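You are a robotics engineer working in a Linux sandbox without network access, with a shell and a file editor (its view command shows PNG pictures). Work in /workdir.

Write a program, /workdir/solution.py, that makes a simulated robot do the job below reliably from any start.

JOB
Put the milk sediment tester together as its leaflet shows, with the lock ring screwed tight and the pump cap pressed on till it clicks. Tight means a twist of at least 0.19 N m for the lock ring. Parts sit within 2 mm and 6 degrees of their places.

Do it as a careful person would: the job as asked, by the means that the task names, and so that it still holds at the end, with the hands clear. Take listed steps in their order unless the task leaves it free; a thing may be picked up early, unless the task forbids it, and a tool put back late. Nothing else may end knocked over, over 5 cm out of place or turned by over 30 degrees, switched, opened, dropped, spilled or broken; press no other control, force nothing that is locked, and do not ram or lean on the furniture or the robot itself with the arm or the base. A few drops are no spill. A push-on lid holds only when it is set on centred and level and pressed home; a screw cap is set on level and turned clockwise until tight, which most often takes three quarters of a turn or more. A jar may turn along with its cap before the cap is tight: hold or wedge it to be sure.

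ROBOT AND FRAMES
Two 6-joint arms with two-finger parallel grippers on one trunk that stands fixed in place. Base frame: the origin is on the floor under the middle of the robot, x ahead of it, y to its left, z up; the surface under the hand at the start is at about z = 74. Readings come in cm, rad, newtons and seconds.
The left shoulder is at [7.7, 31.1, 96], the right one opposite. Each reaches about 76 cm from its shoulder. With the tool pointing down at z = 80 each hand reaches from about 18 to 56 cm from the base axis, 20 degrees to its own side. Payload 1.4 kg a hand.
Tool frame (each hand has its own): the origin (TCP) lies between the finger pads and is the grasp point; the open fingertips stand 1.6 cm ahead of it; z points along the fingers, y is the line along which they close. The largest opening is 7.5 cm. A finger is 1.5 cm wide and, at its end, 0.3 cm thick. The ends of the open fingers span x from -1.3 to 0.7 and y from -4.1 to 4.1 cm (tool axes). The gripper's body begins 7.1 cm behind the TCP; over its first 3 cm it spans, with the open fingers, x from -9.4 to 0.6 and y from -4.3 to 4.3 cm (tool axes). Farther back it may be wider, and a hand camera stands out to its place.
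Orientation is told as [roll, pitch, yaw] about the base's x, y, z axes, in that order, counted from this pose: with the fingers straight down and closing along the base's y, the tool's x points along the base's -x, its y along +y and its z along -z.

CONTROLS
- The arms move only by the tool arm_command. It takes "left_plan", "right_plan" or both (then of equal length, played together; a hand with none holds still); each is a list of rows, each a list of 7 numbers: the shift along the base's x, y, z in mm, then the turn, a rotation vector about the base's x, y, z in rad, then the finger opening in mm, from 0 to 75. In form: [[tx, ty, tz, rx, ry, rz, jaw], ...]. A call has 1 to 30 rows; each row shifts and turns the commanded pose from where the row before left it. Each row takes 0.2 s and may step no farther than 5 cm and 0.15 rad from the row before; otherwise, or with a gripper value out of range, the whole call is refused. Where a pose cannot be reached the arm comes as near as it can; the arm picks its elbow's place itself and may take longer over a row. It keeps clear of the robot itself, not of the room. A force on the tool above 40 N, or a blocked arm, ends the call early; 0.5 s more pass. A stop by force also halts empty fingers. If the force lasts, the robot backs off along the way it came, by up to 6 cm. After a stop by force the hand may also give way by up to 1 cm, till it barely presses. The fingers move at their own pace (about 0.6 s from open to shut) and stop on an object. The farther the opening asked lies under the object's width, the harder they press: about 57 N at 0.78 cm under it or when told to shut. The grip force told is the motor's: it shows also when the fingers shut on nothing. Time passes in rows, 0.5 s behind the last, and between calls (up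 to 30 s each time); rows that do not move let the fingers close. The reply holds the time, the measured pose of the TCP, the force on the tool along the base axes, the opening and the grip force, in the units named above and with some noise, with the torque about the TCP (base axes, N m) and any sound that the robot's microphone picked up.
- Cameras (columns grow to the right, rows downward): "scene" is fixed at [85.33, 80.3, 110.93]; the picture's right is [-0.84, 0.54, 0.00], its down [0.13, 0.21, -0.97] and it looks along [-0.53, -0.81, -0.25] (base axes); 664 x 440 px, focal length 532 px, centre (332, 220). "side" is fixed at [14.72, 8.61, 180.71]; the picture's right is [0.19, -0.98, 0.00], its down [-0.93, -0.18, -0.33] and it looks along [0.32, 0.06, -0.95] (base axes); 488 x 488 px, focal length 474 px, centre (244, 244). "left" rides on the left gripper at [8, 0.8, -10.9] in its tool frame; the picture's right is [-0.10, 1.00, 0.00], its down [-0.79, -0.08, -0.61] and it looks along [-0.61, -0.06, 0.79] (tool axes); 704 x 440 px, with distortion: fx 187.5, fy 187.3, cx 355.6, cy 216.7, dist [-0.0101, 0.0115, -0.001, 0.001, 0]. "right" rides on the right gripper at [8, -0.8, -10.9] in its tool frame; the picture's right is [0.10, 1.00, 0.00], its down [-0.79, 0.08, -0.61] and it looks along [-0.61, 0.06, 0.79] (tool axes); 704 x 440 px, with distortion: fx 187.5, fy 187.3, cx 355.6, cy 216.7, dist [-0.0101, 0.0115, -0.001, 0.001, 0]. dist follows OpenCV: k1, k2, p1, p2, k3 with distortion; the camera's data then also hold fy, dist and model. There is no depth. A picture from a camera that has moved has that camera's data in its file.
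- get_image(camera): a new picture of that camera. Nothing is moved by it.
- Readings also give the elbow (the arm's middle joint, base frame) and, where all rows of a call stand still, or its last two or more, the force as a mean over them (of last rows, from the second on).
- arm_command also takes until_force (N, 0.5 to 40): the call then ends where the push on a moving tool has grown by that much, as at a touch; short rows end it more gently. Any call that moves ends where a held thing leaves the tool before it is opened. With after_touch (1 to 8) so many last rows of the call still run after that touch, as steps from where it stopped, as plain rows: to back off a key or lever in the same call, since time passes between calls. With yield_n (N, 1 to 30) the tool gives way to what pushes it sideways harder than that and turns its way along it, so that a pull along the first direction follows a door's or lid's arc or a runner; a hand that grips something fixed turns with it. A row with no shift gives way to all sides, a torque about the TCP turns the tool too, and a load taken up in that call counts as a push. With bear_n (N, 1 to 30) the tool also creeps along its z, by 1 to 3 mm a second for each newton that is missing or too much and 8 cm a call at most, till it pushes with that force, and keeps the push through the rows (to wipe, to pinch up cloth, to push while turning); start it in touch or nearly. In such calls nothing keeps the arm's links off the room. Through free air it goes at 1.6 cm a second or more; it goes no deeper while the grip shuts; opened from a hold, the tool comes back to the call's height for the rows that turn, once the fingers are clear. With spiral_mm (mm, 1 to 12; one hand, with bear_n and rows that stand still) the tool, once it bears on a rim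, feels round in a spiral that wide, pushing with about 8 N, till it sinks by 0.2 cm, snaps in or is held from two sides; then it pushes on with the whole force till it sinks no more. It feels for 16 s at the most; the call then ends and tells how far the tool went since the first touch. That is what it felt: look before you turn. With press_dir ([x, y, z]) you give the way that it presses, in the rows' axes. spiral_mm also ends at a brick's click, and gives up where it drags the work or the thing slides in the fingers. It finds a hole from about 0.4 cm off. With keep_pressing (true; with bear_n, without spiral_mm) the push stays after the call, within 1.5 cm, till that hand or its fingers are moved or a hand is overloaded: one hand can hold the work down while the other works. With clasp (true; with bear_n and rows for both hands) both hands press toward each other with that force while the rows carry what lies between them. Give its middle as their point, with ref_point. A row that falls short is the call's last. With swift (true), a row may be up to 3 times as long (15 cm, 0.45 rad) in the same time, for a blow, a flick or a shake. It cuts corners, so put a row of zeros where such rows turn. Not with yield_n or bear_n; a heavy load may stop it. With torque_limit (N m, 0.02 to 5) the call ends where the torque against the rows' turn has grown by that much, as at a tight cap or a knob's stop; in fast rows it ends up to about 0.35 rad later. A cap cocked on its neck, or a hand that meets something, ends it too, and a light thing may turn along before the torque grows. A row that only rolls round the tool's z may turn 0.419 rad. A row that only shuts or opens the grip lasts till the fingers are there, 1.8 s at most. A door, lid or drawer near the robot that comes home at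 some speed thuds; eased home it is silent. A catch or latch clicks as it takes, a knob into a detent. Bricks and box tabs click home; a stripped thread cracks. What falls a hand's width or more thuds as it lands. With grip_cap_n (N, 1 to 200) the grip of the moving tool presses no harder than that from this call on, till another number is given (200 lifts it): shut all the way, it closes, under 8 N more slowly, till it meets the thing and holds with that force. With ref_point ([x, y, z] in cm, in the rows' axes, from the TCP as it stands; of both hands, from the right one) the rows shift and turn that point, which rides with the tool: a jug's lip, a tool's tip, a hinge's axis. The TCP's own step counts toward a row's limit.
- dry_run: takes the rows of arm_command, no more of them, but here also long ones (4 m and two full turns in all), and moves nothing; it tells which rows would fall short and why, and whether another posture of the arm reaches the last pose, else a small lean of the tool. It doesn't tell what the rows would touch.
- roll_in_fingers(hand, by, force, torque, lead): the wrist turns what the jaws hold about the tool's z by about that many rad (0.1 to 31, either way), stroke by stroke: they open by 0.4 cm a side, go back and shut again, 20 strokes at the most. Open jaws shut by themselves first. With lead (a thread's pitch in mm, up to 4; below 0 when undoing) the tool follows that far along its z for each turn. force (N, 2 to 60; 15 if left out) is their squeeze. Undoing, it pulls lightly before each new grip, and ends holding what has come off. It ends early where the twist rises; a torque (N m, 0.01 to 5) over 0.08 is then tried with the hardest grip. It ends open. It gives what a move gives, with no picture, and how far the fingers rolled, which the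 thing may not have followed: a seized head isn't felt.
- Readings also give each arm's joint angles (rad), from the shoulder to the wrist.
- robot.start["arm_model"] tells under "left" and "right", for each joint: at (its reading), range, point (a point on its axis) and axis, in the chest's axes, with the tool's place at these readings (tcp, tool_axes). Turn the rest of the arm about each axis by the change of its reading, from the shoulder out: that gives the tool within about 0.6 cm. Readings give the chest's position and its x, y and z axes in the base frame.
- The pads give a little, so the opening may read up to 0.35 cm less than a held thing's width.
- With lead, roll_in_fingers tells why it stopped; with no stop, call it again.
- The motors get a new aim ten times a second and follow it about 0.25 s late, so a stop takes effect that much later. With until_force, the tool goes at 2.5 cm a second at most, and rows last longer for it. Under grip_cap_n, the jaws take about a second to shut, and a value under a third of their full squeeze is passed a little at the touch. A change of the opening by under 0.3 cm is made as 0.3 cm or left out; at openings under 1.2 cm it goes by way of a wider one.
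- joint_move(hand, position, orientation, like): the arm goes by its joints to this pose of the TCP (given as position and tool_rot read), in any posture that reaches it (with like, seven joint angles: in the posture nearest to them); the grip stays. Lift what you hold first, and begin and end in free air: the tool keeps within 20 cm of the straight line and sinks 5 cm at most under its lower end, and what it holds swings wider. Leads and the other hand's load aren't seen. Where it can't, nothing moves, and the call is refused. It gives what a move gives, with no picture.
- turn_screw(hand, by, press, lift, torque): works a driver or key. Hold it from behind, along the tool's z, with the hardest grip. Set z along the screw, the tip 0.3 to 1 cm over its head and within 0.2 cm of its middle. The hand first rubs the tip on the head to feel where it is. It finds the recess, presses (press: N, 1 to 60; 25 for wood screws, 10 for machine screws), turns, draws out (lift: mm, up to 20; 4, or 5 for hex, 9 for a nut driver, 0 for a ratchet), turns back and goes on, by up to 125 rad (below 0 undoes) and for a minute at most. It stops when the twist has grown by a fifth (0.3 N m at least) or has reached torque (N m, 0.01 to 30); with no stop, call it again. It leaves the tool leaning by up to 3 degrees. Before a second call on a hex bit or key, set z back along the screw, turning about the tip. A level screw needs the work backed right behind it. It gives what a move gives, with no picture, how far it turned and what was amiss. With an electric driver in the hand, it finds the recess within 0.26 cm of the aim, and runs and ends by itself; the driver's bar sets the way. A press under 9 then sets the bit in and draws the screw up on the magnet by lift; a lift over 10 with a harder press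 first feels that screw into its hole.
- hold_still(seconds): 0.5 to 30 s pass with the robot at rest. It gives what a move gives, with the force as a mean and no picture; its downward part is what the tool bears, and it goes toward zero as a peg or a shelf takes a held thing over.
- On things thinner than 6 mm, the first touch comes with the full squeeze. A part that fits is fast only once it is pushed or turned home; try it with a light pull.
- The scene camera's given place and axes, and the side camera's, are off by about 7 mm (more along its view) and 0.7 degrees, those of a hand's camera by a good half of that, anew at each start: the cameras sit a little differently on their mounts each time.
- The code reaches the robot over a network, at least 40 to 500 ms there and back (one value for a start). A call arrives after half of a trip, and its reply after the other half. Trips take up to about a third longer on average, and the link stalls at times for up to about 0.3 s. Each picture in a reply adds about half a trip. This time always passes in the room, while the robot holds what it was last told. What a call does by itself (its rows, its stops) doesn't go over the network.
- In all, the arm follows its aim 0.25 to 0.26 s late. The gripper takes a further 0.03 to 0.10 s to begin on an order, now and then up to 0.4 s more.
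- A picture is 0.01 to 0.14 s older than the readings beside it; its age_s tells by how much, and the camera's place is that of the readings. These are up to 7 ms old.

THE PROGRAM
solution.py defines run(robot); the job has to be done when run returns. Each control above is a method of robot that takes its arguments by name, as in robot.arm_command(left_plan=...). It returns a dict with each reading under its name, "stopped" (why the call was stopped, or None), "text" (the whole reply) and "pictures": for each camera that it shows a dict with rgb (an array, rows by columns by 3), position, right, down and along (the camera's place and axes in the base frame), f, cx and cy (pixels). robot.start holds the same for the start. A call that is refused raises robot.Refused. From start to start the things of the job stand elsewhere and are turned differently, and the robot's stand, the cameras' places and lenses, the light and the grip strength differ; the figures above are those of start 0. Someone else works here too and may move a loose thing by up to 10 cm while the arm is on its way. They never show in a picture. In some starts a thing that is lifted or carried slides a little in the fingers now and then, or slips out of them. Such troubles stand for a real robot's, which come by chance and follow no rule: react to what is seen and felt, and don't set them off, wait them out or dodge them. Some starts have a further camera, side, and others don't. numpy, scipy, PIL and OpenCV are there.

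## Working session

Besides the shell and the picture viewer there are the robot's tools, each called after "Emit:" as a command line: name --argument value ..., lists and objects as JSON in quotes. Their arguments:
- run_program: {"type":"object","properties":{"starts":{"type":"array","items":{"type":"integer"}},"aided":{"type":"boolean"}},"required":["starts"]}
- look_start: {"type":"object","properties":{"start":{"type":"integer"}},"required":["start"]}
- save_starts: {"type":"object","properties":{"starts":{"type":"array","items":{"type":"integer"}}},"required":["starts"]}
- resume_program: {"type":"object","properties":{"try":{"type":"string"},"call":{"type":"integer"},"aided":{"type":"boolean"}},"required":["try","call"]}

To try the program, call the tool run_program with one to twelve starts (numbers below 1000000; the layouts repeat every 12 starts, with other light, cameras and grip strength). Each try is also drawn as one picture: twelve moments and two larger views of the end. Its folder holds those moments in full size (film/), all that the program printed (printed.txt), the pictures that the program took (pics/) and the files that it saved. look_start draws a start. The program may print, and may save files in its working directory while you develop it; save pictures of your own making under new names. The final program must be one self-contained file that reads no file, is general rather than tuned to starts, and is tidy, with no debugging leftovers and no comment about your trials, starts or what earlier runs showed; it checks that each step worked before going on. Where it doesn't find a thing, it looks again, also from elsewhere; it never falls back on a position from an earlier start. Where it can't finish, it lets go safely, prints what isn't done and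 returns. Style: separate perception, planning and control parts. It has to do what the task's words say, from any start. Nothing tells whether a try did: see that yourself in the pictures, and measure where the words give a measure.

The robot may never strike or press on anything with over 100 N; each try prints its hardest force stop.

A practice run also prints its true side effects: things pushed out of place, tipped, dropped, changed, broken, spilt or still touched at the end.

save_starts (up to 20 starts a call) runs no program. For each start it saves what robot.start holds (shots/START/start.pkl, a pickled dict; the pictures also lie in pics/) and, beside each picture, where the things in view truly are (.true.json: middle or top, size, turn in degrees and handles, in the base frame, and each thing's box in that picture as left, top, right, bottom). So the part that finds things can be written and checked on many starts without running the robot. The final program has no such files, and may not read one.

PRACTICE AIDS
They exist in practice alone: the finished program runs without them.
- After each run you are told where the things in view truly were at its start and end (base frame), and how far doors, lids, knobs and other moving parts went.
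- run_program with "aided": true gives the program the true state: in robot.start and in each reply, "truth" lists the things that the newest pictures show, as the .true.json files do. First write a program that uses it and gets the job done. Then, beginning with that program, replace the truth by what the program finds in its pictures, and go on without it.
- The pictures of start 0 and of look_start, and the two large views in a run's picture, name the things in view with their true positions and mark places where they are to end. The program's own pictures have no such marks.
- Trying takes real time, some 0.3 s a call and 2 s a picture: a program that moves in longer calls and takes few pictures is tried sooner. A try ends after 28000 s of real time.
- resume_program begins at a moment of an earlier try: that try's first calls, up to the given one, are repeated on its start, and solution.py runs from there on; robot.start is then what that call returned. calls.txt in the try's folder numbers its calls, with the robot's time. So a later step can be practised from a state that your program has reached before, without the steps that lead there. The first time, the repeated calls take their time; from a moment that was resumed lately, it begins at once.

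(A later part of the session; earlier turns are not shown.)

```bash
cd /workdir; cat src/f_plan.py
```

```text
# ======================================================================================
# Planning: clearances, routes, grasps and viewpoints
# ======================================================================================

def box_body(frame, low, high):
    low, high = np.array(low, float), np.array(high, float)
    return Body(Block(high - low, 0.1, 0), frame @ Pose((*(low + high)[:2] / 2, low[2])))


TRUNK = box_body(Pose(), (-30, -50, 0), (12, 50, 91))


def obstacles(place, but=None):
    """The known things, and the room that is left to whatever stands beside and behind the work place."""
    if place.foot is None:
        return [TRUNK]
    frame, left, right = place.foot.pose, place.borders[1], -place.borders[-1]
    beside = [((-40, left, 0), (40, 99, 10)), ((-40, -99, 0), (40, right, 10)), ((-40, -99, 0), (40, min(right - 4, -55), 35)),
              ((15, 33, 0), (60, 99, 28)), ((15, -99, 0), (60, -33, 28))]
    drain = box_body(frame, (4, -0.6, 0), DRAIN + (0.5, 0.6, 3.2))
    behind = place.leaflet or box_body(frame, (12, -33, 0), (60, 33, 28))
    maybe_fitted = [Body(part.shape, place.seat_of(part)) for part in place.parts if part.pose is None and place.is_near_tester(part.last_seen)]
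    return [TRUNK, drain, behind, *(box_body(frame, *box) for box in beside), *place.others(but), *maybe_fitted]


class ArmBulk:
    """An arm as an obstacle for the other one, with the berth that the robot itself keeps."""
    HAND = np.array([(-1, 0, -1, 4), (-3.5, 0, -6, 6), (-4.4, 0, -12, 5.5), (-4.4, 0, -17, 4.5), (2.5, 0, -11, 3), (8.5, 0, -11.8, 2.5)])
    BERTH = 1.5

    def __init__(self, hand, joints):
        tools = hand.errors.tool(np.atleast_2d(joints))
        links, radii = hand.arm.link_spheres(np.atleast_2d(joints) + hand.errors.values[:6])
        self.middles = np.concatenate([tools.apply(self.HAND[:, :3]), links], 1).reshape(-1, 3)
        self.radii = np.tile(np.r_[self.HAND[:, 3], radii], len(links)) + self.BERTH

    def gap(self, X):
        return (cdist(X.reshape(-1, 3), self.middles) - self.radii).min(1).reshape(X.shape[:-1])


class Space:
    """The room that an arm has, with its fingers at one opening and perhaps a part in them."""

    def __init__(self, hand, obstacles, opening, load=None, floor=BENCH):
        self.arm, self.errors, self.tried, self.obstacles, self.floor = hand.arm, hand.errors, hand.tried, obstacles, floor
        self.spheres = Gripper(opening).spheres
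        if load is not None:
            self.spheres = np.vstack([self.spheres, np.pad(load.in_hand.apply(surface_points(load.shape)), ((0, 0), (0, 1)))])

    def gaps(self, q):
        """For each row of joint angles, the gap at each sphere of the hand and the arm."""
        links, radii = self.arm.link_spheres(q + self.errors.values[:6])
        X = np.concatenate([self.errors.tool(q).apply(self.spheres[:, :3]), links], 1)
        return np.min([X[..., 2] - self.floor, *(body.gap(X) for body in self.obstacles)], 0) - np.r_[self.spheres[:, 3], radii]

    def clearance(self, q):
        return self.gaps(q).min(1)

    def over_floor(self, tools):
        """How high the hand's lowest point is over the floor, at each of the poses."""
        return (tools.apply(self.spheres[:, :3])[..., 2] - self.spheres[:, 3]).min(-1) - self.floor

    def span(self, a, b):
        """About how far the hand travels between two sets of joint angles."""
        return norm((a - b) * (45, 45, 35, 25, 20, 10), axis=-1)


def plan_route(space, start, goal):
    """Joint angles to pass, in straight lines, on a short way to the goal that is as clear as can be had."""
    for margin, growth in ((2.0, 0.15), (1.5, 0.06), (0.7, 0.0)):
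        route = route_with(space, start, goal, margin, growth)
        if route is not None:
            return route
    raise Failure("there is no clear way for the arm")


def route_with(space, start, goal, margin, growth):
    """A route that keeps the margin, or near its ends gains clearance at this rate; None if there is none."""
    ends = space.errors.tool(np.array([start, goal]))
    rise, back, end = combinations([0, 3, 7, 13, 20], [0, 3, 7, 13], [0, 1])
    vias = ends[end].shifted(np.outer(rise, UP) + back[:, None] * unit((space.arm.base - ends.p[end]) * (1, 1, 0)))
    swivel, reach, tilt = combinations(np.linspace(start[0], goal[0], 3), [24, 34], deg([10, 40]))
    homes = Pose(space.arm.base + reach[:, None] * level(swivel) + UP * (BENCH + 26), tool_axes(swivel, tilt))
    nodes = np.vstack([space.errors.readings_for(vias[rise + back > 0]), space.errors.readings_for(homes)])
    nodes = np.vstack([start, goal, nodes[space.arm.leeway(nodes) > deg(2)]])
    at_ends = space.clearance(nodes[:2]) - 0.2

    def clear(q):
        growing = [gap + growth * space.span(q, at) for gap, at in zip(at_ends, nodes)]
        return space.clearance(q) >= np.minimum(margin, np.minimum(*growing))

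    nodes = nodes[clear(nodes)]
    costs, checked = space.span(nodes[:, None], nodes) + 4, set()
    while True:
        lengths, before = dijkstra(costs, indices=0, return_predecessors=True)
        if not np.isfinite(lengths[1]):
            return None
        path = [1]
        while path[0]:
            path.insert(0, before[path[0]])
        legs = [leg for leg in zip(path, path[1:]) if leg not in checked]
        if not legs:
            return nodes[path[1:]]
        for a, b in legs:
            checked.add((a, b))
            if not clear(np.linspace(nodes[a], nodes[b], 2 + int(costs[a, b] / 1.5))).all():
                costs[a, b] = costs[b, a] = np.inf
                break


def way_out(tool):
    """The direction in which open fingers leave a part."""
    return unit(UP - tool.axis)


def access(tools, rise):
    """Shifts from a tool's pose at a part along the ways in and out: with open fingers, and up with the part."""
    return [0 * UP, 3 * way_out(tools), 6 * way_out(tools), *np.outer(np.linspace(3, rise, 1 + int(rise / 5)), UP)]


def awkwardness(space, tools, shifts, allowance=0.15):
    """How ill each pose suits the arm, counting the poses shifted from it too; infinite if it won't do."""
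    q = np.array([space.errors.readings_for(tools.shifted(shift)) for shift in shifts])
    leeway = space.arm.leeway(q).min(0)
    cost = 3 * (1 - leeway / deg(16)).clip(min=0) ** 2 + 0.5 * (q[0, :, 4] - np.pi / 2) ** 2 + 0.15 * q[0, :, 5] ** 2
    cost[(leeway < deg(3)) | (space.over_floor(tools) < -allowance)] = np.inf
    for pose in space.tried:
        cost += 1.5 * np.exp(-((tools.p - pose.p) ** 2).sum(1) / 9 - 4 * ((tools.R - pose.R) ** 2).sum((1, 2)))
    tips = np.flatnonzero(space.spheres[:, 2] > -0.5)
    near, far = np.full((2, len(cost)), 9.0)
    for stage in q:
        rows = np.flatnonzero(np.isfinite(cost))
        gaps = space.gaps(stage[rows])
        near[rows] = np.minimum(near[rows], gaps[:, tips].min(1))
        far[rows] = np.minimum(far[rows], np.delete(gaps, tips, 1).min(1))
        cost[np.minimum(near, far) < -allowance] = np.inf
    return cost + 6 * (0.25 - near).clip(min=0) + 3 * (1 - far / 1.2).clip(min=0) ** 2


class Holds:
    """The ways to hold a part: tool poses in its frame, by kind (rows) and by azimuth (columns)."""
    ANGLES = deg([-90, -75, -60, -45, -30, -20, -10, 0, 10, 20, 25, 30, 35, 40, 45, 50, 53, 56, 59, 62, 66, 70, 75, 80, 90])
    INVERTED_ANGLES = deg([-78, -66, -55, -45, -35, 0, 20, 30, 40, 50, 56, 66, 78])
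    BALL_ANGLES = deg([-135, -110, -90, -65, -40, 0, 25, 45, 60, 75, 90, 100, 110, 120, 130, 138])
    BALL_SKEWS = deg([0, 12, -12, 24, -24, 36, -36, 48, -48])  # of the line along which the fingers close, out of square with the axis
    AZIMUTHS = deg(np.arange(0, 360, 10))

    def __init__(self, part):
        grip, shape = part.grip, part.shape
        self.opening = min(grip.width + 1.5, 7.5)
        tools, angles = [self.tools_at(self.ANGLES, grip.depth, grip.low)], [self.ANGLES]
        if grip.low_inverted is not None:
            inverted = Pose(UP * shape.height, axis_rot(0, np.pi))
            tools.append(inverted @ self.tools_at(self.INVERTED_ANGLES, grip.depth, grip.low_inverted))
            angles.append(np.pi - self.INVERTED_ANGLES)
        costs = [((angle - deg(grip.angle)) / deg(25)) ** 2 for angle in angles]
        if shape.ball:
            skews, slants = combinations(self.BALL_SKEWS, self.BALL_ANGLES)
            R = axis_rot(2, self.AZIMUTHS) @ (axis_rot(0, skews) @ tool_axes(0, slants))[:, None]
            tools.append(Pose(UP * shape.ball[1] - times(R, (-0.1, 0, 0.9)), R))
            costs.append(20 + 10 * np.abs(skews))
        self.tools = Pose(np.concatenate([t.p for t in tools]), np.concatenate([t.R for t in tools]))
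        spheres = Gripper(self.opening).spheres
        room = (shape.gap(self.tools[:, 0].apply(spheres[:, :3])) - spheres[:, 3]).min(1)
        self.costs = np.where(room > 0, np.concatenate(costs), np.inf)

    @classmethod
    def tools_at(cls, angles, depth, low, azimuths=None):
        azimuths = cls.AZIMUTHS if azimuths is None else azimuths
        angle, azimuth = np.meshgrid(angles, azimuths, indexing="ij")
        inset = np.where(angle > 0, np.clip(0.6 * np.cos(angle) ** 2, depth, 2 * depth), 0.6)
        point = Gripper.CORNER - inset[..., None] * (1, 0, 0) - (0, 0, depth)
        height = low + depth * np.cos(angle) + inset * np.abs(np.sin(angle))
        R = tool_axes(azimuth, angle)
        return Pose(height[..., None] * UP - times(R, point), R)

    def rate(self, space, pose, rise, kinds=None):
        """The awkwardness of each hold with the part at this pose, where it must also move up by rise."""
        costs = np.full(self.tools.p.shape[:2], np.inf)
        kinds = np.isfinite(self.costs if kinds is None else self.costs + kinds)
        tools = pose @ self.tools[kinds]
        tools = Pose(tools.p.reshape(-1, 3), tools.R.reshape(-1, 3, 3))
        costs[kinds] = (awkwardness(space, tools, access(tools, rise)) + 4 * tools.R[:, 2, 1] ** 2).reshape(-1, len(self.AZIMUTHS))
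        return costs


@dataclasses.dataclass
class Transfer:
    """One carry of a part: by which hand, how held, and to its seat or else to a stage."""
    hand: object
    opening: float
    hold: Pose
    stage: Pose = None
    cost: float = 0.0


def entry_rise(place, part):
    """How far over its seat a part begins its way down."""
    gate = part.gates[0]
    return place.thing(gate.mate).pose.p[2] + gate.height + 2.5 - place.seat_of(part).p[2]


def crowding(hand, tools):
    """A cost for tool poses at the tester that leave the other hand no good view from the side."""
    wanted = heading_of(tools.p - hand.arm.base) - hand.side * deg(15)
    return 2 * wrapped(heading_of(tools.R[..., 1]) - np.pi / 2 - wanted) ** 2


def blindness(space, part, tools, place):
    """A cost for tool poses from which other things hide the part from the hand's camera."""
    eyes = (tools @ space.errors.mount).p
    points = part.pose.apply(part.probes[::3] + 0.2 * UP)
    hidden = np.zeros((len(points), *eyes.shape[:-1]), bool)
    for (k, point), thing in itertools.product(enumerate(points), place.others(part)):
        if thing.gap(point) < 15:
            hidden[k] |= thing.hides(eyes.reshape(-1, 3), point).reshape(eyes.shape[:-1])
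    return 1.5 * hidden.mean(0) ** 2


def best_transfer(place, part, hands, later=None):
    """The best way to take a part to its seat, or to a stage from which there is a better one.

    With later, the work place as it will be at the part's turn, it is taken to a stage in any case.
    """
    holds, seat, then = Holds(part), place.seat_of(part), later or place
    spaces = [Space(hand, obstacles(place, but=part), holds.opening) for hand in hands]
    picks = np.array([holds.rate(space, part.pose, 3) + blindness(space, part, part.pose @ holds.tools, place) for space in spaces])
    seats = np.array([holds.rate(Space(hand, obstacles(then, but=part), holds.opening), seat, entry_rise(then, part))
                      + crowding(hand, seat @ holds.tools) for hand in hands])
    seats -= min(seats.min(), 1e9)

    def best(starts, ends, stage=None):
        costs = starts.min(2) + ends.min(2) + holds.costs * (1 if stage is None else 0.1)
        h, kind = np.unravel_index(costs.argmin(), costs.shape)
        return Transfer(hands[h], holds.opening, holds.tools[kind, starts[h, kind].argmin()], stage, costs[h, kind])

    options = [] if later else [best(picks, seats)]
    if later or options[0].cost > 6:
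        useful = np.minimum(*(np.where(costs < costs.min() + 3, 0, np.inf) for costs in (picks.min(2), seats.min(2) + holds.costs)))
        for stage in stages(place, part, hands):
            there = np.array([holds.rate(space, stage, 3, kinds) for space, kinds in zip(spaces, useful)])
            options.append(best(picks, there, stage))
            options[-1].cost += best(there, seats).cost + 4 + 0.02 * norm(stage.p - part.pose.p) - 0.5 * min(options[-1].cost, 6)
    return min(options, key=lambda option: option.cost, default=Transfer(None, 0, None, cost=np.inf))


def plan_transfer(place, hands):
    """The part to move next, and how. One that the growing tester would shut in is moved out beforehand."""
    part = place.next_part
    if part.shape is BARREL:
        for waiting in place.parts[place.parts.index(part) + 1:]:
            later = place.at_turn_of(waiting)
            cost = best_transfer(later, waiting, hands).cost
            if cost > 8 and (early := best_transfer(place, waiting, hands, later)).cost < cost - 2:
                return waiting, early
    return part, best_transfer(place, part, hands)


def plan_setting(space, hand, part, goals, rise):
    """The tool pose that best sets a held part at one of the goals, turned anyhow about its own axis; or just over it."""
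    spins = axis_rot(2, deg(np.arange(0, 360, 5)))
    options = [goal @ Pose(np.zeros((len(spins), 3)), spins) @ part.in_hand.inverse for goal in goals]
    tools = Pose(np.vstack([o.p for o in options]), np.vstack([o.R for o in options]))
    drops = (-space.over_floor(tools) - 0.1).clip(0, 2)
    tools = tools.shifted(np.outer(drops, UP))
    costs = awkwardness(space, tools, access(tools, rise), 0.35) + 4 * tools.R[:, 2, 1] ** 2 + crowding(hand, tools) + 4 * drops
    if not np.isfinite(costs.min()):
        raise Failure("it can't be set down as it is held")
    return tools[costs.argmin()]


def free_spots(place, part):
    """Spots on the bench with room for the part and a hand round it, the roomiest first."""
    spots = place.foot.pose.apply(np.array(combinations(np.arange(-14, 3, 2), np.arange(-26, 27, 2), [0])).T)
    room = np.min([body.gap(spots + UP * z) for body in obstacles(place, but=part) for z in (0.3, 2.5)], 0)
    order = np.argsort(-np.minimum(room, 9) + 0.05 * norm(spots - part.pose.p, axis=1))
    return spots[order][room[order] > part.shape.radius + 2]


def on_bench(shape, spot, axis):
    """The pose in which a shape with its axis this way touches the bench at a spot."""
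    body = Body(shape, Pose(spot - 0.5 * shape.height * axis, rot_between(UP, axis)))
    return body.pose.shifted(UP * (BENCH - lowest(body)))


def stages(place, part, hands):
    """Poses in which the part could be laid down for a new hold."""
    spots = free_spots(place, part)
    for hand in hands:
        near = spots[np.abs(norm((spots - hand.arm.base)[:, :2], axis=1) - 36) < 6]
        for spot in near[:1]:
            radial = heading_of(spot - hand.arm.base)
            for axis in (UP, *level(radial + deg([0, 45, -45, 90, -90, 180]))):
                if axis[2] or part.shape.height > 2:
                    yield on_bench(part.shape, spot, axis)


def plan_viewpoint(space, probe, targets, scene, distances, elevations, across=None):
    """Joint angles from which the hand's camera sees the targets well; if asked, at right angles to a heading."""
    azimuth, elevation, distance, pan, dip = combinations(deg(np.arange(-135, 136, 15)), deg(elevations), distances,
                                                          deg([-40, -20, 0, 20, 40]), deg([12, 26]))
    eyes = targets.mean(0) + distance[:, None] * (np.outer(np.sin(elevation), UP) - np.cos(elevation)[:, None] * level(azimuth))
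    R = tool_axes(azimuth + pan, np.pi / 2 - elevation - dip)
    tools = Pose(eyes - R @ space.errors.mount.p, R)
    q = space.errors.readings_for(tools)
    leeway = space.arm.leeway(q)
    cost = 0.12 * distance + 2 * np.abs(elevation - deg(elevations[0])) + (1 - leeway / deg(15)).clip(min=0) ** 2 + 0.3 * (q[:, 4] - np.pi / 2) ** 2
    if across is not None:
        cost += 3 * np.cos(azimuth - across) ** 2
    order = np.argsort(cost)
    order = order[leeway[order] > deg(4)]
    order = order[space.clearance(q[order]) > 1.5][:40]
    if not len(order):
        raise Failure("there is no place to look from")
    for k in order:
        probe.pose = tools[k] @ space.errors.mount
        cost[k] += 4 * (1 - probe.sees(targets, scene).mean())
    return q[order[cost[order].argmin()]]


def plan_touch(place, part, point, hands):
    """The hand, and its pose, with which to touch a point of a part from above."""
    R = tool_axes(*combinations(deg(np.arange(-120, 121, 15)), deg([12, 22, 32, 42])))
    tools = Pose(point - R @ Gripper.TIP, R)
    costs = np.array([awkwardness(Space(hand, obstacles(place, but=part), 0), tools, [UP, 5 * UP]) for hand in hands])
    if not np.isfinite(costs.min()):
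        raise Failure("there is no way to reach it")
    h, k = np.unravel_index(costs.argmin(), costs.shape)
    return hands[h], tools[k]


def plan_strokes(place, ring, hands):
    """The hand for screwing the ring, and its poses along a stroke with the ring at z = 0."""
    headings, best = deg(np.arange(130, -131, -5)), (np.inf,)
    for hand, tilt in itertools.product(hands, deg([63, 66, 69])):
        space = Space(hand, obstacles(place, but=ring), 7.5)
        tools = Holds.tools_at([tilt], 0.9, 2.7, headings)[0].shifted(place.foot.pose.p)
        costs = awkwardness(space, tools.shifted(UP * ring.seat), [0 * UP, UP])
        for count in (21, 17, 13, 9):
            worst = np.lib.stride_tricks.sliding_window_view(costs, count).max(1)
            k = worst.argmin()
            best = min(best, (worst[k] + 40 / count, hand, tools[k:k + count]), key=first)
    if not np.isfinite(best[0]):
        raise Failure("there is no room to turn it")
    return best[1:]


def plan_press(place, cap, hands):
    """The hold on the cap with which a push down asks least of the soft wrist."""
    holds, best = Holds(cap), (np.inf,)
    for hand in hands:
        costs = holds.rate(Space(hand, obstacles(place, but=cap), holds.opening), cap.pose, 3)
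        for index in zip(*np.nonzero(np.isfinite(costs[:len(Holds.ANGLES)]) & (Holds.ANGLES[:, None] > deg(28)))):
            q = hand.errors.readings_for(cap.pose @ holds.tools[index])
            levers = hand.arm.jacobian(q + hand.errors.values[:6], cap.pose.p)[2]
            cost = costs[index] + 0.5 * np.abs(levers[3:]).max()
            best = min(best, (cost, Transfer(hand, holds.opening, holds.tools[index])), key=first)
    if not np.isfinite(best[0]):
        raise Failure("there is no way to take hold of it")
    return best[1]
```

```bash
cd /workdir; cat src/g_control.py; cat w/hooks.py; cat w/build.sh; cat w/t25.py w/t30.py
```

```text
# ======================================================================================
# Control: the robot's hands
# ======================================================================================

STILL = np.zeros(6)


class Link:
    """The line to the robot. It keeps the latest readings and what has been heard."""

    def __init__(self, robot):
        self.robot, self.readings, self.sounds = robot, robot.start, []

    def call(self, name, **arguments):
        try:
            reply = getattr(self.robot, name)(**arguments)
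        except self.robot.Refused as refusal:
            raise Failure(f"the robot refused {name}: {refusal}") from None
        self.sounds += [line for line in reply["text"].splitlines() if line.startswith("heard")]
        if "left_position" in reply:
            self.readings = reply
        return reply

    def rest(self, seconds=0.5):
        self.call("hold_still", seconds=seconds)

    def tool(self, name):
        roll, pitch, yaw = self.readings[name + "_tool_rot"]
        return Pose(self.readings[name + "_position"], tool_axes(yaw, -pitch, roll))


def paced(arm, curve, speed):
    """Joint angles for the rows of a move along a curve that starts and ends gently; speed is in cm a row."""
    curve = np.vstack([np.linspace(a, b, 6, endpoint=False) for a, b in zip(curve, curve[1:])] + [curve[-1]])
    tools = arm.forward(curve)
    steps = np.array([tools[k + 1].minus(tools[k]) for k in range(len(curve) - 1)])
    effort = np.maximum(norm(steps[:, :3], axis=1) / speed, norm(steps[:, 3:], axis=1) / min(0.11, 0.06 * speed))
    effort = np.r_[0, np.cumsum(effort + 1e-9)]
    n = int(np.ceil(effort[-1])) + (2 if effort[-1] > 2 else 0)
    pace = np.minimum(np.minimum(np.arange(n) + 1, n - np.arange(n)), 3)
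    at = np.r_[0, np.cumsum(pace)] / pace.sum() * effort[-1]
    return np.stack([np.interp(at, effort, joint) for joint in curve.T], 1)


class Hand:
    """One arm with its gripper and camera. Poses are true ones; joints are as the robot reads them."""
    BACKLASH = deg([0.18, 0, 0, 0, 0.2, 0])  # how far a link trails its motor
    SLIM = 1.5  # the opening at which idle fingers are least in the way

    def __init__(self, link, name):
        start = link.readings
        self.link, self.name, self.side = link, name, 1 if name == "left" else -1
        self.arm = Arm(start["arm_model"][name], np.array(start["chest position"]))
        self.first_shot = start["pictures"][name], link.tool(name), self.opening
        self.stated_mount = link.tool(name).inverse @ View(start["pictures"][name]).pose
        self.errors = ArmErrors(self.arm, self.stated_mount)
        self.jaw, self.slack, self.asked = 7.5, np.zeros(6), np.zeros(3)
        self.motors, self.heeded = self.arm.inverse(link.tool(name)), start
        self.other = self.load = None
        self.tried = []  # poses that it has worked from on the present part; another attempt prefers others

    def reading(self, what):
        return np.array(self.link.readings[f"{self.name}_{what}"], float)

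    @property
    def opening(self):
        return float(self.reading("opening"))

    def heed(self, tool):
        """Take in a new reading of the tool's pose."""
        motors = self.arm.inverse(tool)
        self.slack = (self.slack + motors - self.motors).clip(-self.BACKLASH, self.BACKLASH)
        self.motors, self.heeded = motors, self.link.readings

    @property
    def joints(self):
        if self.heeded is not self.link.readings:
            self.heed(self.link.tool(self.name))
        return self.motors - self.slack

    @property
    def pose(self):
        return self.errors.tool(self.joints)

    @property
    def strain(self):
        """How far the command is ahead of the tool; only its changes mean something."""
        return self.asked - self.link.tool(self.name).p

    def picture(self):
        picture = self.link.call("get_image", camera=self.name)["pictures"][self.name]
        self.heed(self.link.tool(self.name))
        self.heed(View(picture).pose @ self.stated_mount.inverse)
        return picture

    def view(self, picture=None):
        other = Body(Gripper(self.other.opening), self.other.pose)
        return HandView(picture or self.picture(), self.errors, self.joints, Gripper(self.opening), [other])

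    def calibrate_camera(self):
        self.set_jaw(self.SLIM)
        self.errors.mount = camera_mount([self.first_shot, (self.picture(), self.arm.forward(self.motors), self.opening)])

    def command(self, steps, **options):
        """Shift and turn the commanded pose by these steps. Gives the reason of a stop, if there is one."""
        self.asked = self.asked + np.sum(steps, 0)[:3]
        rows = [[*(10 * step[:3]).tolist(), *step[3:].tolist(), 10 * self.jaw] for step in np.array(steps)]
        for k in range(0, len(rows), 30):
            stopped = self.link.call("arm_command", **{self.name + "_plan": rows[k:k + 30]}, **options)["stopped"]
            if stopped:
                return stopped

    def steps(self, curve, speed):
        poses = self.arm.forward(paced(self.arm, curve, speed))
        return [poses[k + 1].minus(poses[k]) for k in range(len(poses.p) - 1)]

    def run_free(self, steps):
        """Make a move on which nothing should stop the hand, and in which it should keep what it holds."""
        stopped = self.command([*steps, STILL, STILL])
        if self.load is not None and not self.holds(self.load):
            raise Failure("it slipped out of the fingers")
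        if stopped:
            raise Failure(f"the {self.name} arm was stopped: {stopped}")

    def move(self, curve, speed=3.0):
        self.run_free(self.steps(np.vstack([self.joints, curve]), speed))

    def glide(self, goal, speed=1.0):
        """Move the tool to a pose in a straight line."""
        start = self.pose
        step = goal.minus(start)
        shares = np.linspace(0, 1, 2 + int(norm(step[:3]) / 2))[1:]
        self.move([self.errors.readings_for(start.stepped(share * step)) for share in shares], speed)

    def settle(self, goal, tolerance):
        """Correct the command, against the joints' friction and sag, until the readings show the tool at the goal."""
        if norm(goal.p - self.pose.p) > 0.8 or norm(goal.minus(self.pose)[3:]) > 0.05:
            self.glide(goal)
        easy = self.strain
        for _ in range(10):
            miss = goal.minus(self.pose)
            askew = norm(miss[3:]) > 0.014
            if not askew and (np.abs(miss[:3]) < tolerance).all():
                return
            if norm(self.strain - easy) > 1.6:
                self.shift(easy - self.strain)
                raise Failure("something is in the hand's way")
            self.run_free([miss * np.repeat([0.85, askew], 3) / max(1, norm(miss[:3]), 10 * norm(miss[3:]))])
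        if (self.strain - easy)[2] < -0.3:
            self.shift(easy - self.strain)

    def sink(self, point, rim, depth, play):
        """Lower a point of the tool to depth under the middle of a rim, in short steps that keep it in line.

        It gives up gently at whatever is in the way, and takes its weight off that again.
        """
        easy, waits = self.strain, 0
        for _ in range(40):
            offset, lag = self.pose.apply(point) - rim, (easy - self.strain)[2]
            if offset[2] < 0.04 - depth or lag > 0.75:
                break
            wait = 0 < offset[2] < 0.3 and norm(offset[:2]) > play and waits < 5
            down = 0 if wait else min(0.13 + 0.25 * abs(offset[2]), 0.6, offset[2] + depth + 0.06) + 0.3 * max(lag, 0)
            self.shift(np.r_[-0.65 * offset[:2], -down])
            waits += wait
            if (self.pose.apply(point) - rim)[2] < offset[2] - 0.1:
                easy = self.strain
        if (easy - self.strain)[2] > 0.5:
            self.shift(easy - self.strain - 0.1 * UP)

    def shift(self, step):
        self.run_free([np.r_[step, 0, 0, 0]])

    def await_fingers(self):
        for _ in range(10):
            before = self.opening
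            self.link.rest()
            if abs(self.opening - before) < 0.03:
                break

    def set_jaw(self, opening):
        opening = float(min(opening, 7.5))
        if abs(opening - self.jaw) > 0.01:
            options = {"grip_cap_n": 20} if opening < self.jaw else {}
            self.jaw = opening
            self.command([STILL] * 3, **options)
            self.await_fingers()

    def shut(self, force):
        self.jaw = 0.0
        self.command([STILL] * 5, grip_cap_n=force)
        self.await_fingers()

    def twist(self, axis_point):
        """The torque on the tool about an upright axis through this point, in N m."""
        lever = (self.pose.p - axis_point) / 100
        return (self.reading("ft_torque") + np.cross(lever, self.reading("wrist_force")))[2]

    def holds(self, part):
        return -0.45 < self.opening - part.grip.width < 0.35
# development hooks, executed in the namespace of the solution
import pickle as _pk, io as _io, time as _time, os as _os, traceback as _tb
np.set_printoptions(precision=2,suppress=True,linewidth=200)
_G=globals()
class _P(_pk.Pickler):
    def persistent_id(s,o):
        if isinstance(o,type) and _G.get(o.__name__) is o: return ('g',o.__name__)
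        if id(o) in _CONST: return ('g',_CONST[id(o)])
        if isinstance(o,np.ndarray) and o.ndim==3 and o.shape[0]>300:
            return ('pic',_PICS.get(_sig(o))) if o.dtype==np.uint8 else ('drop',0)
        if o is _S.get('robot') and o is not None: return ('robot',0)
    def reducer_override(s,o):
        if isinstance(o,Gripper): return Gripper,(o.half*2,)
        if isinstance(o,View): return _new,(type(o),),{k:v for k,v in o.__dict__.items() if k not in('image','field','features')}
        if type(o).__name__ in _G and _G[type(o).__name__] is type(o): return _new,(type(o),),o.__dict__
        return NotImplemented
def _new(c): return object.__new__(c)
class _U(_pk.Unpickler):
    def persistent_load(s,p):
        if p[0]=='g': return _G[p[1]]
        if p[0]=='pic': return cv2.imread(p[1])[:,:,::-1].copy() if p[1] else None
        if p[0]=='robot': return _S.get('robot')
_CONST={id(v):k for k,v in list(_G.items()) if isinstance(v,(Turned,Group,Colour)) or k=='_new'}
_PICS={};_S={'truth':{},'calls':0,'n':0}
def _sig(a): return hash(a[::16,::16].tobytes())
def _dumps(o): f=_io.BytesIO();_P(f).dump(o);return f.getvalue()
def _loads(b): return _U(_io.BytesIO(b)).load()
def _log(*a):
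    _print('[%d %.0fs]'%(_S['calls'],_S['A'].link.readings['time']),*a,file=_S.setdefault('log',None) or _S.__setitem__('log',open('log.txt','w')) or _S['log'],flush=True)
import builtins as _bi
_print=_bi.print
def _both(*a): _log(*a);_print('[%d]'%_S['calls'],*a,flush=True)
def _err(part):
    t=_S['truth'].get(part.name)
    if t is None or part.pose is None: return ''
    P=_S['A'].place;s=' est-true %s tilt %.0f/%s'%(np.round((part.middle-t['centre']-_S.get('bias',0))*10,1),np.degrees(angle_between(part.pose.axis,UP)),t.get('tilt'))
    return s
def _wrap(cls,name,after=None,snap=False,before=None):
    f=getattr(cls,name)
    def g(self,*a,**k):
        if before: before(self,*a,**k)
        if snap:
            _S['n']+=1;_pk.dump((_S['n'],name,_dumps((self,a,k)),dict(_S['truth'])),_S['snap']);_S['snap'].flush()
        r=f(self,*a,**k)
        if after: after(r,self,*a,**k)
        return r
    setattr(cls,name,g)
def _install_hooks():
    def call(r,link,name,**k):
        _S['calls']+=1
        for t in r.get('truth') or []: _S['truth'][t['name']]=t
        if name=='get_image':
            c=k['camera'];_os.makedirs('im',exist_ok=True);fn=_os.path.abspath('im/%d_%s.png'%(_S['calls'],c));rgb=r['pictures'][c]['rgb'];cv2.imwrite(fn,rgb[:,:,::-1],[cv2.IMWRITE_PNG_COMPRESSION,1]);_PICS[_sig(rgb)]=fn
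        if r.get('stopped'): _log('STOP',r['stopped'][:90])
        for l in r['text'].splitlines():
            if l.startswith('heard'): _log(l)
        _pk.dump((_S['calls'],name,k,{a:b for a,b in r.items() if a not in('pictures','truth','text')}),_S['rec'])
    _wrap(Link,'call',call)
    def off(P,part): return '%s'%np.round((part.pose.p-P.seat_of(part).p)*10,1)
    _wrap(WorkPlace,'calibrate',lambda r,P,v:_log('#%d calibrate'%_S['n'],r and P.foot.pose.p,P.leaflet is not None),True)
    _wrap(WorkPlace,'search',lambda r,P,p,v,*a:_log('#%d search'%_S['n'],p.name,len(v),'%.2f'%r[0],r[1] and r[1].p,_err(p)),True)
    _wrap(WorkPlace,'track',lambda r,P,p,v,*a,**k:_log('#%d track'%_S['n'],p.name,r,'%.2f'%p.merit(v,P.others(p)),_err(p)),True)
    def held(r,P,p,v):
        t=_S['truth'].get(p.name);tr=''
        if t: tr='true off %s'%np.round((np.array(t['centre'])-UP*(p.shape.height/2+p.seat)-_S['foot'](P))*10,1)
        _log('#%d held'%_S['n'],p.name[:6],'%.2f'%(r and p.merit(v,P.others(p))),'off',off(P,p),'tilt %.1f/%s'%(np.degrees(angle_between(p.pose.axis,UP)),t and t.get('tilt')),tr if len(v)>1 else _err(p),'in hand',p.in_hand and p.in_hand.p)
    _wrap(WorkPlace,'track_held',held,True)
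    _wrap(WorkPlace,'inspect',held if 0 else lambda r,P,p,v:held(r,P,p,v),True)
    def foot(P):
        c=P.foot.pose.p.copy();c[2]=74
        if abs(heading_of(P.foot.pose.R[:,0]))<0.1: c[:2]=np.round(c[:2])
        return c
    _S['foot']=foot
    def tr(part,r):
        if r.hand is None or not np.isfinite(r.cost): return
        g=part.pose@r.hold;_log('PLAN',part.name,'cost %.1f'%r.cost,r.hand.name,'hd %.0f tilt %.0f'%(np.degrees(heading_of(g.R[:,1]))-90,np.degrees(angle_between(g.axis,-UP))),'stage',r.stage and r.stage.p)
    f=_G['plan_transfer']
    def pt(*a): r=f(*a);tr(*r);return r
    _G['plan_transfer']=pt
    _wrap(Hand,'shut',lambda r,h,f:_log('shut',h.name,h.opening,*(['ring %.2f'%(_S['A'].place.parts[5].pose.p[2]-BENCH)] if h.load is None else [])))
    _wrap(WorkPlace,'check_stack',before=lambda P,v:P.stack and _log('top merit %.2f'%P.stack[-1].merit(v,P.others(P.stack[-1]))))
    def ck(A):
        part=A.place.next_part;tag='%s%s'%(part.name.split()[0],'F' if part in A.place.stack else '');_log('==== checkpoint',tag)
        open('ck_%d.pkl'%_S['calls'],'wb').write(_pk.dumps((_dumps(A),_S['calls'],_S['truth'],_PICS)))
    _wrap(Assembler,'advance',before=ck)
    _wrap(Assembler,'wind_up',lambda r,A,h,arc,p,t:_log('wind_up',r,'need %.2f'%t,'got %.2f'%h.twist(p)))
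    if '_extra_hooks' in _G: _extra_hooks()
def _run(robot,resume=None):
    _G['print']=_both;_install_hooks();_S.update(robot=robot,snap=open('snaps.pkl','wb'),rec=open('rec.pkl','wb'));t0=_time.time()
    for t in robot.start.get('truth') or []: _S['truth'][t['name']]=t
    if resume:
        b,_S['calls'],tr,pics=_pk.load(open(resume,'rb'));_PICS.update(pics);_S['truth']={**tr,**_S['truth']};A=_loads(b)
        for h in A.hands: _PICS[_sig(h.first_shot[0]['rgb'])]=[v for v in pics.values() if v.endswith('0_%s.png'%h.name)][0]
        fresh={p.name:p for p in parts_in_order()}
        for p in A.place.parts:
            for k in('grip','gates','clarity','core','probes','colour'): setattr(p,k,getattr(fresh[p.name],k))
            p.__dict__.setdefault('to_fasten',p.shape in(LOCK,CAP))
        for p in A.place.parts: p.__dict__.setdefault('doubt',.6);p.__dict__.setdefault('tolerance',fresh[p.name].tolerance)
        for h in A.hands: h.__dict__.setdefault('tried',[]);h.__dict__.setdefault('asked',np.zeros(3))
        A.place.__dict__.setdefault('borders',{1:39.,-1:39.})
        A.__dict__.setdefault('random',np.random.default_rng(0))
        Assembler.survey=lambda s:None
    else:
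        _os.makedirs('im',exist_ok=True)
        for c in HANDS:
            fn=_os.path.abspath('im/0_%s.png'%c);rgb=robot.start['pictures'][c]['rgb'];cv2.imwrite(fn,rgb[:,:,::-1]);_PICS[_sig(rgb)]=fn
        A=Assembler(robot)
    _S['A']=A
    try: A.run()
    except _Done: pass
    except Exception: _tb.print_exc(file=__import__('sys').stdout)
    if _S['truth'] and A.place.foot is not None:
        _both('TRUE off',*['%s %s'%(p.name[:4],np.round((np.array(_S['truth'][p.name]['centre'])-UP*(p.shape.height/2+p.seat)-_S['foot'](A.place))*10).astype(int)) for p in A.place.parts if p.name in _S['truth']])
    _S['rec'].flush();_both('END real %.0fs cpu %.0fs stack %d'%(_time.time()-t0,_time.process_time(),len(A.place.stack)))
class _Done(BaseException): pass
#!/bin/bash
# build.sh final | dev [resume checkpoint] [extra file]
cd /workdir
cat src/*.py > solution.py
if [ "$1" = dev ]; then
  cat w/hooks.py >> solution.py
  [ -n "$3" ] && cat "$3" >> solution.py
  if [ -n "$2" ]; then echo "def run(robot): _run(robot,'$2')" >> solution.py; else echo "def run(robot): _run(robot)" >> solution.py; fi
fi
python3 -m py_compile solution.py
from dbg import *
# show snapshots: run n1 n2 ...   (each view plain and with overlay)
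ims=[];half=float(os.environ.get('H',0));size=int(os.environ.get('S',300))
for n in map(int,sys.argv[2:]):
    P,a,k,T=snap(sys.argv[1],n);name=SN[sys.argv[1]][n][1];part,views=a[:2];refresh(P)
    r=getattr(P,name)(*a,**k);sc=P.others(part)
    t=T.get(part.name)
    if part.pose is None: part.pose=r[1]
    print(n,name,r if name!='search' else r[0],'edges %.2f n=%.0f'%agreement(views,part,sc),'colour %.2f'%part.colour.votes(views,part.pose.apply(part.probes),sc,True).mean(),t and (part.middle-t['centre'])*10,t and t['tilt'])
    for v in views[:2]:
        o=[Outline(v,b,P.things) for b in P.things]
        for oo in ((),o): ims.append(zoomv(v,part.middle,half or max(3.5,part.shape.height*.7),oo,size))
mont(ims,min(len(ims),4),'a.png')
from dbg import *
R=rec(sys.argv[1]);h=sys.argv[2];a,b=int(sys.argv[3]),int(sys.argv[4]);arm=ARMS[h];p0=None
for n,name,k,r in R:
    if h+'_position' not in r or not a<=n<=b: continue
    p=rpose(r,h);p0=p0 or p;d=p.minus(p0);rows=np.array(k.get(h+'_plan',np.zeros((1,7))));s=rows[:,:6].sum(0)
    print(n,name[:4],'%.1f'%r['time'],len(rows),'cmd',s[:3].round(0),np.degrees(s[3:]).round(0),'at',(d[:3]*10).round(1),np.degrees(d[3:]).round(1),'F',r[h+'_wrist_force'],'T',r[h+'_ft_torque'],r[h+'_opening'],(r['stopped'] or '')[:60])
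```

```bash
cd /workdir; cat src/a_head.py | sed -n 1,60p; cat src/b_models.py | sed -n 1,230p
```

```text
"""Assembles the milk sediment tester with a two-armed robot.

Lengths are in cm and angles in rad, in a frame in which the bench top is level at z = BENCH.

  Models      shapes of the parts, the tester's foot and the gripper
  Perception  self-calibration of the arms, finding the parts, measuring their poses
  Planning    kinematics, clearances, choice of grasps and paths
  Control     guarded moves, picking, fitting, screwing, pressing, and the job's sequence
"""
import collections
import copy
import dataclasses
import functools
import itertools

import cv2
import numpy as np
from scipy.sparse.csgraph import dijkstra
from scipy.spatial import ConvexHull
from scipy.spatial.distance import cdist

BENCH = 74.0
HANDS = ("left", "right")
UP = np.array([0.0, 0.0, 1.0])
TOOL_DOWN = np.diag([-1.0, 1.0, -1.0])
deg = np.radians
norm = np.linalg.norm


def first(pair):
    return pair[0]


def unit(v):
    return v / np.maximum(norm(v, axis=-1, keepdims=True), 1e-12)


def rot(vector):
    return cv2.Rodrigues(np.asarray(vector, float))[0]


def rot_vector(R):
    v = np.array([R[2, 1] - R[1, 2], R[0, 2] - R[2, 0], R[1, 0] - R[0, 1]]) / 2
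    s, c = norm(v), (np.trace(R) - 1) / 2
    if c < -0.99:
        return cv2.Rodrigues(R)[0].ravel()
    return v * (np.arctan2(s, c) / s if s > 1e-9 else 1.0)


def rot_between(a, b):
    """The least rotation that takes the unit vector a to b."""
    v = np.cross(a, b)
    if norm(v) < 1e-9:
        return np.eye(3) if a @ b > 0 else rot(np.pi * unit(np.cross(a, [0.3, 1.0, 0.1])))
    return rot(unit(v) * np.arctan2(norm(v), a @ b))


def angle_between(a, b):
    return np.arctan2(norm(np.cross(a, b)), a @ b)



# ======================================================================================
# Models
# ======================================================================================

STEP, DARK_LINE = 0, 1  # kinds of edges in a picture


def edge_rows(points, tangents, kind=STEP, weight=1.0, label=0):
    """Edge samples as rows of point, tangent, kind, weight and label."""
    n = len(points)
    return np.c_[points, np.broadcast_to(tangents, (n, 3)), np.tile([kind, weight, label], (n, 1))]


def line_edge(a, b, spacing, **how):
    a, b = np.asarray(a, float), np.asarray(b, float)
    n = max(2, int(norm(b - a) / spacing))
    return edge_rows(a + (b - a) * ((np.arange(n) + 0.5) / n)[:, None], unit(b - a), **how)


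def circle_edge(centre, u, v, radius, spacing, **how):
    n = int(np.clip(2 * np.pi * radius / spacing, 10, 120))
    t = (np.arange(n) * 2 * np.pi / n)[:, None]
    return edge_rows(centre + radius * (np.cos(t) * u + np.sin(t) * v), np.cos(t) * v - np.sin(t) * u, **how)


def grazing_normals(eye, point, direction, radius):
    """Normals of a cylinder along its two outlines, as seen from the eye."""
    d = eye - point
    d = d - (d @ direction) * direction
    c = radius / max(norm(d), 1e-9)
    if c >= 1:
        return []
    u = unit(d)
    return [c * u + s * np.sqrt(1 - c * c) * np.cross(direction, u) for s in (1, -1)]


def outside(excess):
    """Signed distance from a box, given how far a point lies beyond each pair of its faces."""
    return norm(excess.clip(min=0), axis=-1) + excess.max(-1).clip(max=0)


class Convex:
    """A convex solid that may hide things from a camera."""

    def __init__(self, corners):
        self.planes = np.unique(ConvexHull(corners).equations.round(6), axis=0)

    def hides(self, X, eye, margin=0.0):
        start = X @ self.planes[:, :3].T + self.planes[:, 3] - margin
        rate = (eye - X) @ self.planes[:, :3].T
        t = -start / np.where(np.abs(rate) < 1e-9, 1e-9, rate)
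        enter = np.where(rate < 0, t, 0).max(1).clip(min=0)
        leave = np.where(rate >= 0, t, 1).min(1).clip(max=1)
        return enter < leave


def box_corners(low, high):
    return np.array(list(itertools.product(*zip(low, high))), float)


class Turned:
    """A body of revolution about its z axis, with its foot at z = 0.

    outline: its opaque cross-section as (r, z) corners; circles: (r, z, weight) of its rims;
    walls: (r, z0, z1, weight) of its outer walls; marks: (r, z) of printed rings; ball: (r, z, half height);
    creases: the share of its weight that a rim keeps where it lies between two visible faces.
    """
    CELL = 0.025

    def __init__(self, outline, circles, walls, marks=(), ball=None, creases=1.0):
        self.outline, self.circles, self.walls = np.array(outline, float), circles, walls
        self.marks, self.ball, self.creases = marks, ball, creases
        self.radius = self.outline[:, 0].max()
        self.height = max(self.outline[:, 1].max(), max(w[2] for w in walls), sum(ball[1:]) if ball else 0)
        self.drums = [w[:3] for w in walls]
        grid = np.zeros((int(self.height / self.CELL) + 6, int(self.radius / self.CELL) + 6), np.uint8)
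        cv2.fillPoly(grid, [np.round(self.outline / self.CELL + [0, 2]).astype(np.int32)], 1)
        if ball:
            r, z, half = (round(size / self.CELL) for size in ball)
            cv2.ellipse(grid, (0, z + 2), (r, half), 0, 0, 360, 1, -1)
        self.solid = cv2.erode(grid, np.ones((3, 3), np.uint8)).astype(bool)

    def hides(self, X, eye):
        centre, reach = UP * self.height / 2, np.hypot(self.radius, self.height / 2)
        ray = unit(eye - X)
        middle = ((centre - X) * ray).sum(1)
        half = np.sqrt((reach ** 2 - ((centre - X) ** 2).sum(1) + middle ** 2).clip(min=0))
        near, far = (middle - half).clip(min=0.06), np.minimum(middle + half, norm(eye - X, axis=1))
        hidden, test = np.zeros(len(X), bool), np.flatnonzero(far > near)
        if len(test):
            t = near[test, None] + (far - near)[test, None] * np.linspace(0, 1, 48) ** 1.5
            P = X[test, None] + t[..., None] * ray[test, None]
            i = np.round(P[..., 2] / self.CELL + 2).astype(int).clip(0, self.solid.shape[0] - 1)
            j = np.round(np.hypot(P[..., 0], P[..., 1]) / self.CELL).astype(int).clip(0, self.solid.shape[1] - 1)
            hidden[test] = self.solid[i, j].any(1)
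        return hidden

    def gap(self, X):
        """Distance of points from the body, taken as solid within its walls."""
        r, z = np.hypot(X[..., 0], X[..., 1]), X[..., 2]
        gaps = [outside(np.stack([r - radius, np.maximum(z0 - z, z - z1)], -1)) for radius, z0, z1 in self.drums]
        if self.ball:
            gaps.append(np.hypot(r, (np.abs(z - self.ball[1]) - self.ball[2] + self.ball[0]).clip(min=0)) - self.ball[0])
        return np.min(gaps, 0)

    def edges(self, eye, spacing):
        ex, ey = np.eye(3)[:2]
        rows = [circle_edge(UP * z, ex, ey, r, spacing, weight=w, label=k) for k, (r, z, w) in enumerate(self.circles)]
        for rim in rows:
            facing = (eye - rim[:, :3]) * (rim[:, :3] - UP * self.height / 2)
            rim[(facing[:, :2].sum(1) > 0) & (facing[:, 2] > 0), 7] *= self.creases
        rows += [circle_edge(UP * z, ex, ey, r, spacing, kind=DARK_LINE, label=20 + k) for k, (r, z) in enumerate(self.marks)]
        for k, (r, z0, z1, w) in enumerate(self.walls):
            rows += [line_edge(r * n + UP * z0, r * n + UP * z1, spacing, weight=w, label=40 + k)
                     for n in grazing_normals(eye, np.zeros(3), UP, r)]
        if self.ball:
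            sizes, centre = np.array(self.ball)[[0, 0, 2]], UP * self.ball[1]
            toward = (eye - centre) / sizes
            c, R = min(1 / norm(toward), 0.99), sizes[:, None] * rot_between(UP, unit(toward))
            rows.append(circle_edge(centre + c * R[:, 2], R[:, 0], R[:, 1], np.sqrt(1 - c * c), spacing / sizes[0], label=60))
        rows = np.vstack(rows)
        return rows[~self.hides(rows[:, :3], eye)]


class Block:
    """A box with rounded edges, standing on z = 0, centred on the z axis."""

    def __init__(self, size, rounding, creases, foot=1.0):
        self.half, self.rounding, self.creases, self.foot = np.array(size) / 2, rounding, creases, foot
        self.centre = UP * size[2] / 2
        inner = self.half - 0.3 * rounding - 0.03
        self.solid = Convex(box_corners(self.centre - inner, self.centre + inner))

    def hides(self, X, eye):
        return self.solid.hides(X, eye)

    def gap(self, X):
        return outside(np.abs(X - self.centre) - self.half)

    def edges(self, eye, spacing):
        rows, core, axes = [], self.half - self.rounding, np.eye(3)
        for k, si, sj in itertools.product(range(3), (1, -1), (1, -1)):
            a, b, along = si * axes[(k + 1) % 3], sj * axes[(k + 2) % 3], axes[k]
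            middle = self.centre + (a + b) * core
            normals = [n for n in grazing_normals(eye, middle, along, self.rounding) if n @ a >= 0 and n @ b >= 0]
            weight = self.foot if (a + b)[2] < 0 else 1.0
            label = k + 3 * int((a + b)[2] < 0)
            if not normals and self.creases and min((eye - middle) @ a, (eye - middle) @ b) > 0:
                normals, weight, label = [unit(a + b)], self.creases, label + 6
            for n in normals:
                point, length = middle + self.rounding * n, core[k] - 0.2
                if length > 0.3:
                    rows.append(line_edge(point - length * along, point + length * along, spacing, weight=weight, label=label))
        return np.vstack(rows) if rows else np.zeros((0, 9))


class Group:
    """Several shapes, each at its own offset."""

    def __init__(self, *members):
        self.members = [(shape, np.array(offset, float)) for shape, offset in members]

    def hides(self, X, eye, but=None):
        hidden = np.zeros(len(X), bool)
        for k, (shape, offset) in enumerate(self.members):
            if k != but:
                hidden |= shape.hides(X - offset, eye - offset)
        return hidden

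    def gap(self, X):
        return np.min([shape.gap(X - offset) for shape, offset in self.members], 0)

    def edges(self, eye, spacing):
        parts = []
        for k, (shape, offset) in enumerate(self.members):
            rows = shape.edges(eye - offset, spacing)
            rows[:, :3] += offset
            rows[:, 8] += 100 * k
            parts.append(rows[~self.hides(rows[:, :3], eye, but=k)])
        return np.vstack(parts)


def tube(inner, outer, height):
    return [(inner, 0), (outer, 0), (outer, height), (inner, height)]


def plain_disc(radius, height, foot, creases):
    return Turned(tube(0, radius, height), [(radius, height, 1), (radius, 0, foot)], [(radius, 0, height, 1)], creases=creases)


# The tester's foot, with x toward the leaflet, and the tray that stands beside it.
NECK_TOP = 7.0
NECK = Turned(tube(1.6, 2.33, 2.4), [(2.34, 2.4, 1), (1.58, 2.4, 1)], [(2.33, 0.2, 2.2, 0.7)])
FOOT = Group((Block((11.87, 13.8, 0.8), 0.1, 0.25, 0.4), (0, 0, 0)),
             (Block((8.2, 8.2, 3.58), 0.6, 0, 0.7), (0, 0, 0.8)),
             (NECK, (0, 0, 4.6)))
DRAIN = np.array([8.5, 0.0, 0.0])  # where the foot's drain tube runs down into the bench
POST = Turned(tube(0, 1.1, 1.6), [(1.1, 0, 0.3), (1.1, 1.56, 0.2)], [(1.1, 0, 1.6, 0.7)])
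CUP = Turned(tube(1.5, 2.0, 1.6), [(2.0, 1.6, 0.5), (1.5, 1.6, 0.5)], [(2.0, 0, 1.6, 0.7)])
TRAY = Group((Block((21, 8.05, 0.65), 0.08, 0.5, 0.7), (0, 0, 0.03)),
             (POST, (-7, 0, 0.6)), (POST, (0, 0, 0.6)), (CUP, (7, 0, 0.6)))
TRAY_BESIDE_FOOT = Pose((-2, 14, 0))
FLAT_TOPS = {FOOT: (0.83, 4.41), TRAY: (0.68, 2.2)}  # the heights at which a loose part may lie on them
LEAFLET_WIDTH = 44

INSERT = Turned([(0.5, 0), (1.55, 0), (1.55, 1.2), (2.25, 1.2), (2.25, 2.3), (1.8, 2.3), (1.8, 1.9), (0.5, 1.9)],
                [(2.24, 2.3, 1), (1.83, 2.27, 0.6), (2.25, 1.2, 1), (1.55, 0.03, 0.7), (0.5, 1.9, 0.5), (0.5, 0, 0.5)],
                [(2.24, 1.2, 2.3, 1), (1.55, 0, 1.2, 1)])
SIEVE = plain_disc(1.73, 1.0, 0.6, 1)
SEAL = Turned(tube(1.8, 2.25, 1.4), [(2.24, 1.36, 1), (1.8, 1.38, 0.7), (2.24, 0.04, 1), (1.8, 0.04, 1)], [(2.25, 0, 1.4, 1)])
PAD = plain_disc(1.675, 0.4, 1, 0.3)
BARREL = Turned([(1.3, 0), (1.65, 0), (1.65, 0.4), (2.25, 0.4), (2.25, 0.8), (1.3, 0.8)],
                [(2.23, 0.8, 1), (1.31, 0.82, 0.8), (2.24, 0.4, 0.7), (1.65, 0, 0.4), (1.85, 10, 0.7)],
                [(2.25, 0.4, 0.8, 1), (1.87, 1.0, 10, 0.6), (1.65, 0, 0.4, 0.3)],
                marks=[(1.88, 4 + 1.5 * k) for k in range(4)])
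LOCK = Turned([(2.4, 0), (2.88, 0), (2.88, 4.5), (1.96, 4.5), (1.96, 4.0), (2.4, 4.0)],
              [(2.85, 4.5, 1), (1.95, 4.5, 1), (2.88, 0.03, 1), (2.42, 0, 0.5)], [(2.89, 0, 4.3, 1)], marks=[(2.87, 4.0)])
CAP = Turned([(1.95, 0), (2.37, 0), (2.37, 1.9), (0.8, 1.9), (0.8, 3.5), (0, 3.5), (0, 1.2), (1.95, 1.2)],
             [(2.37, 0, 1), (2.37, 1.9, 0.8), (1.97, 0, 0.3)], [(2.37, 0, 1.9, 1)], ball=(2.45, 5.39, 2.73))
COLLAR = plain_disc(2.37, 1.9, 1, 1)  # the black part of the cap


@dataclasses.dataclass
class Grip:
    """How a part is held."""
    width: float
    force: float  # N
    depth: float  # of the part's axis in the fingers
```

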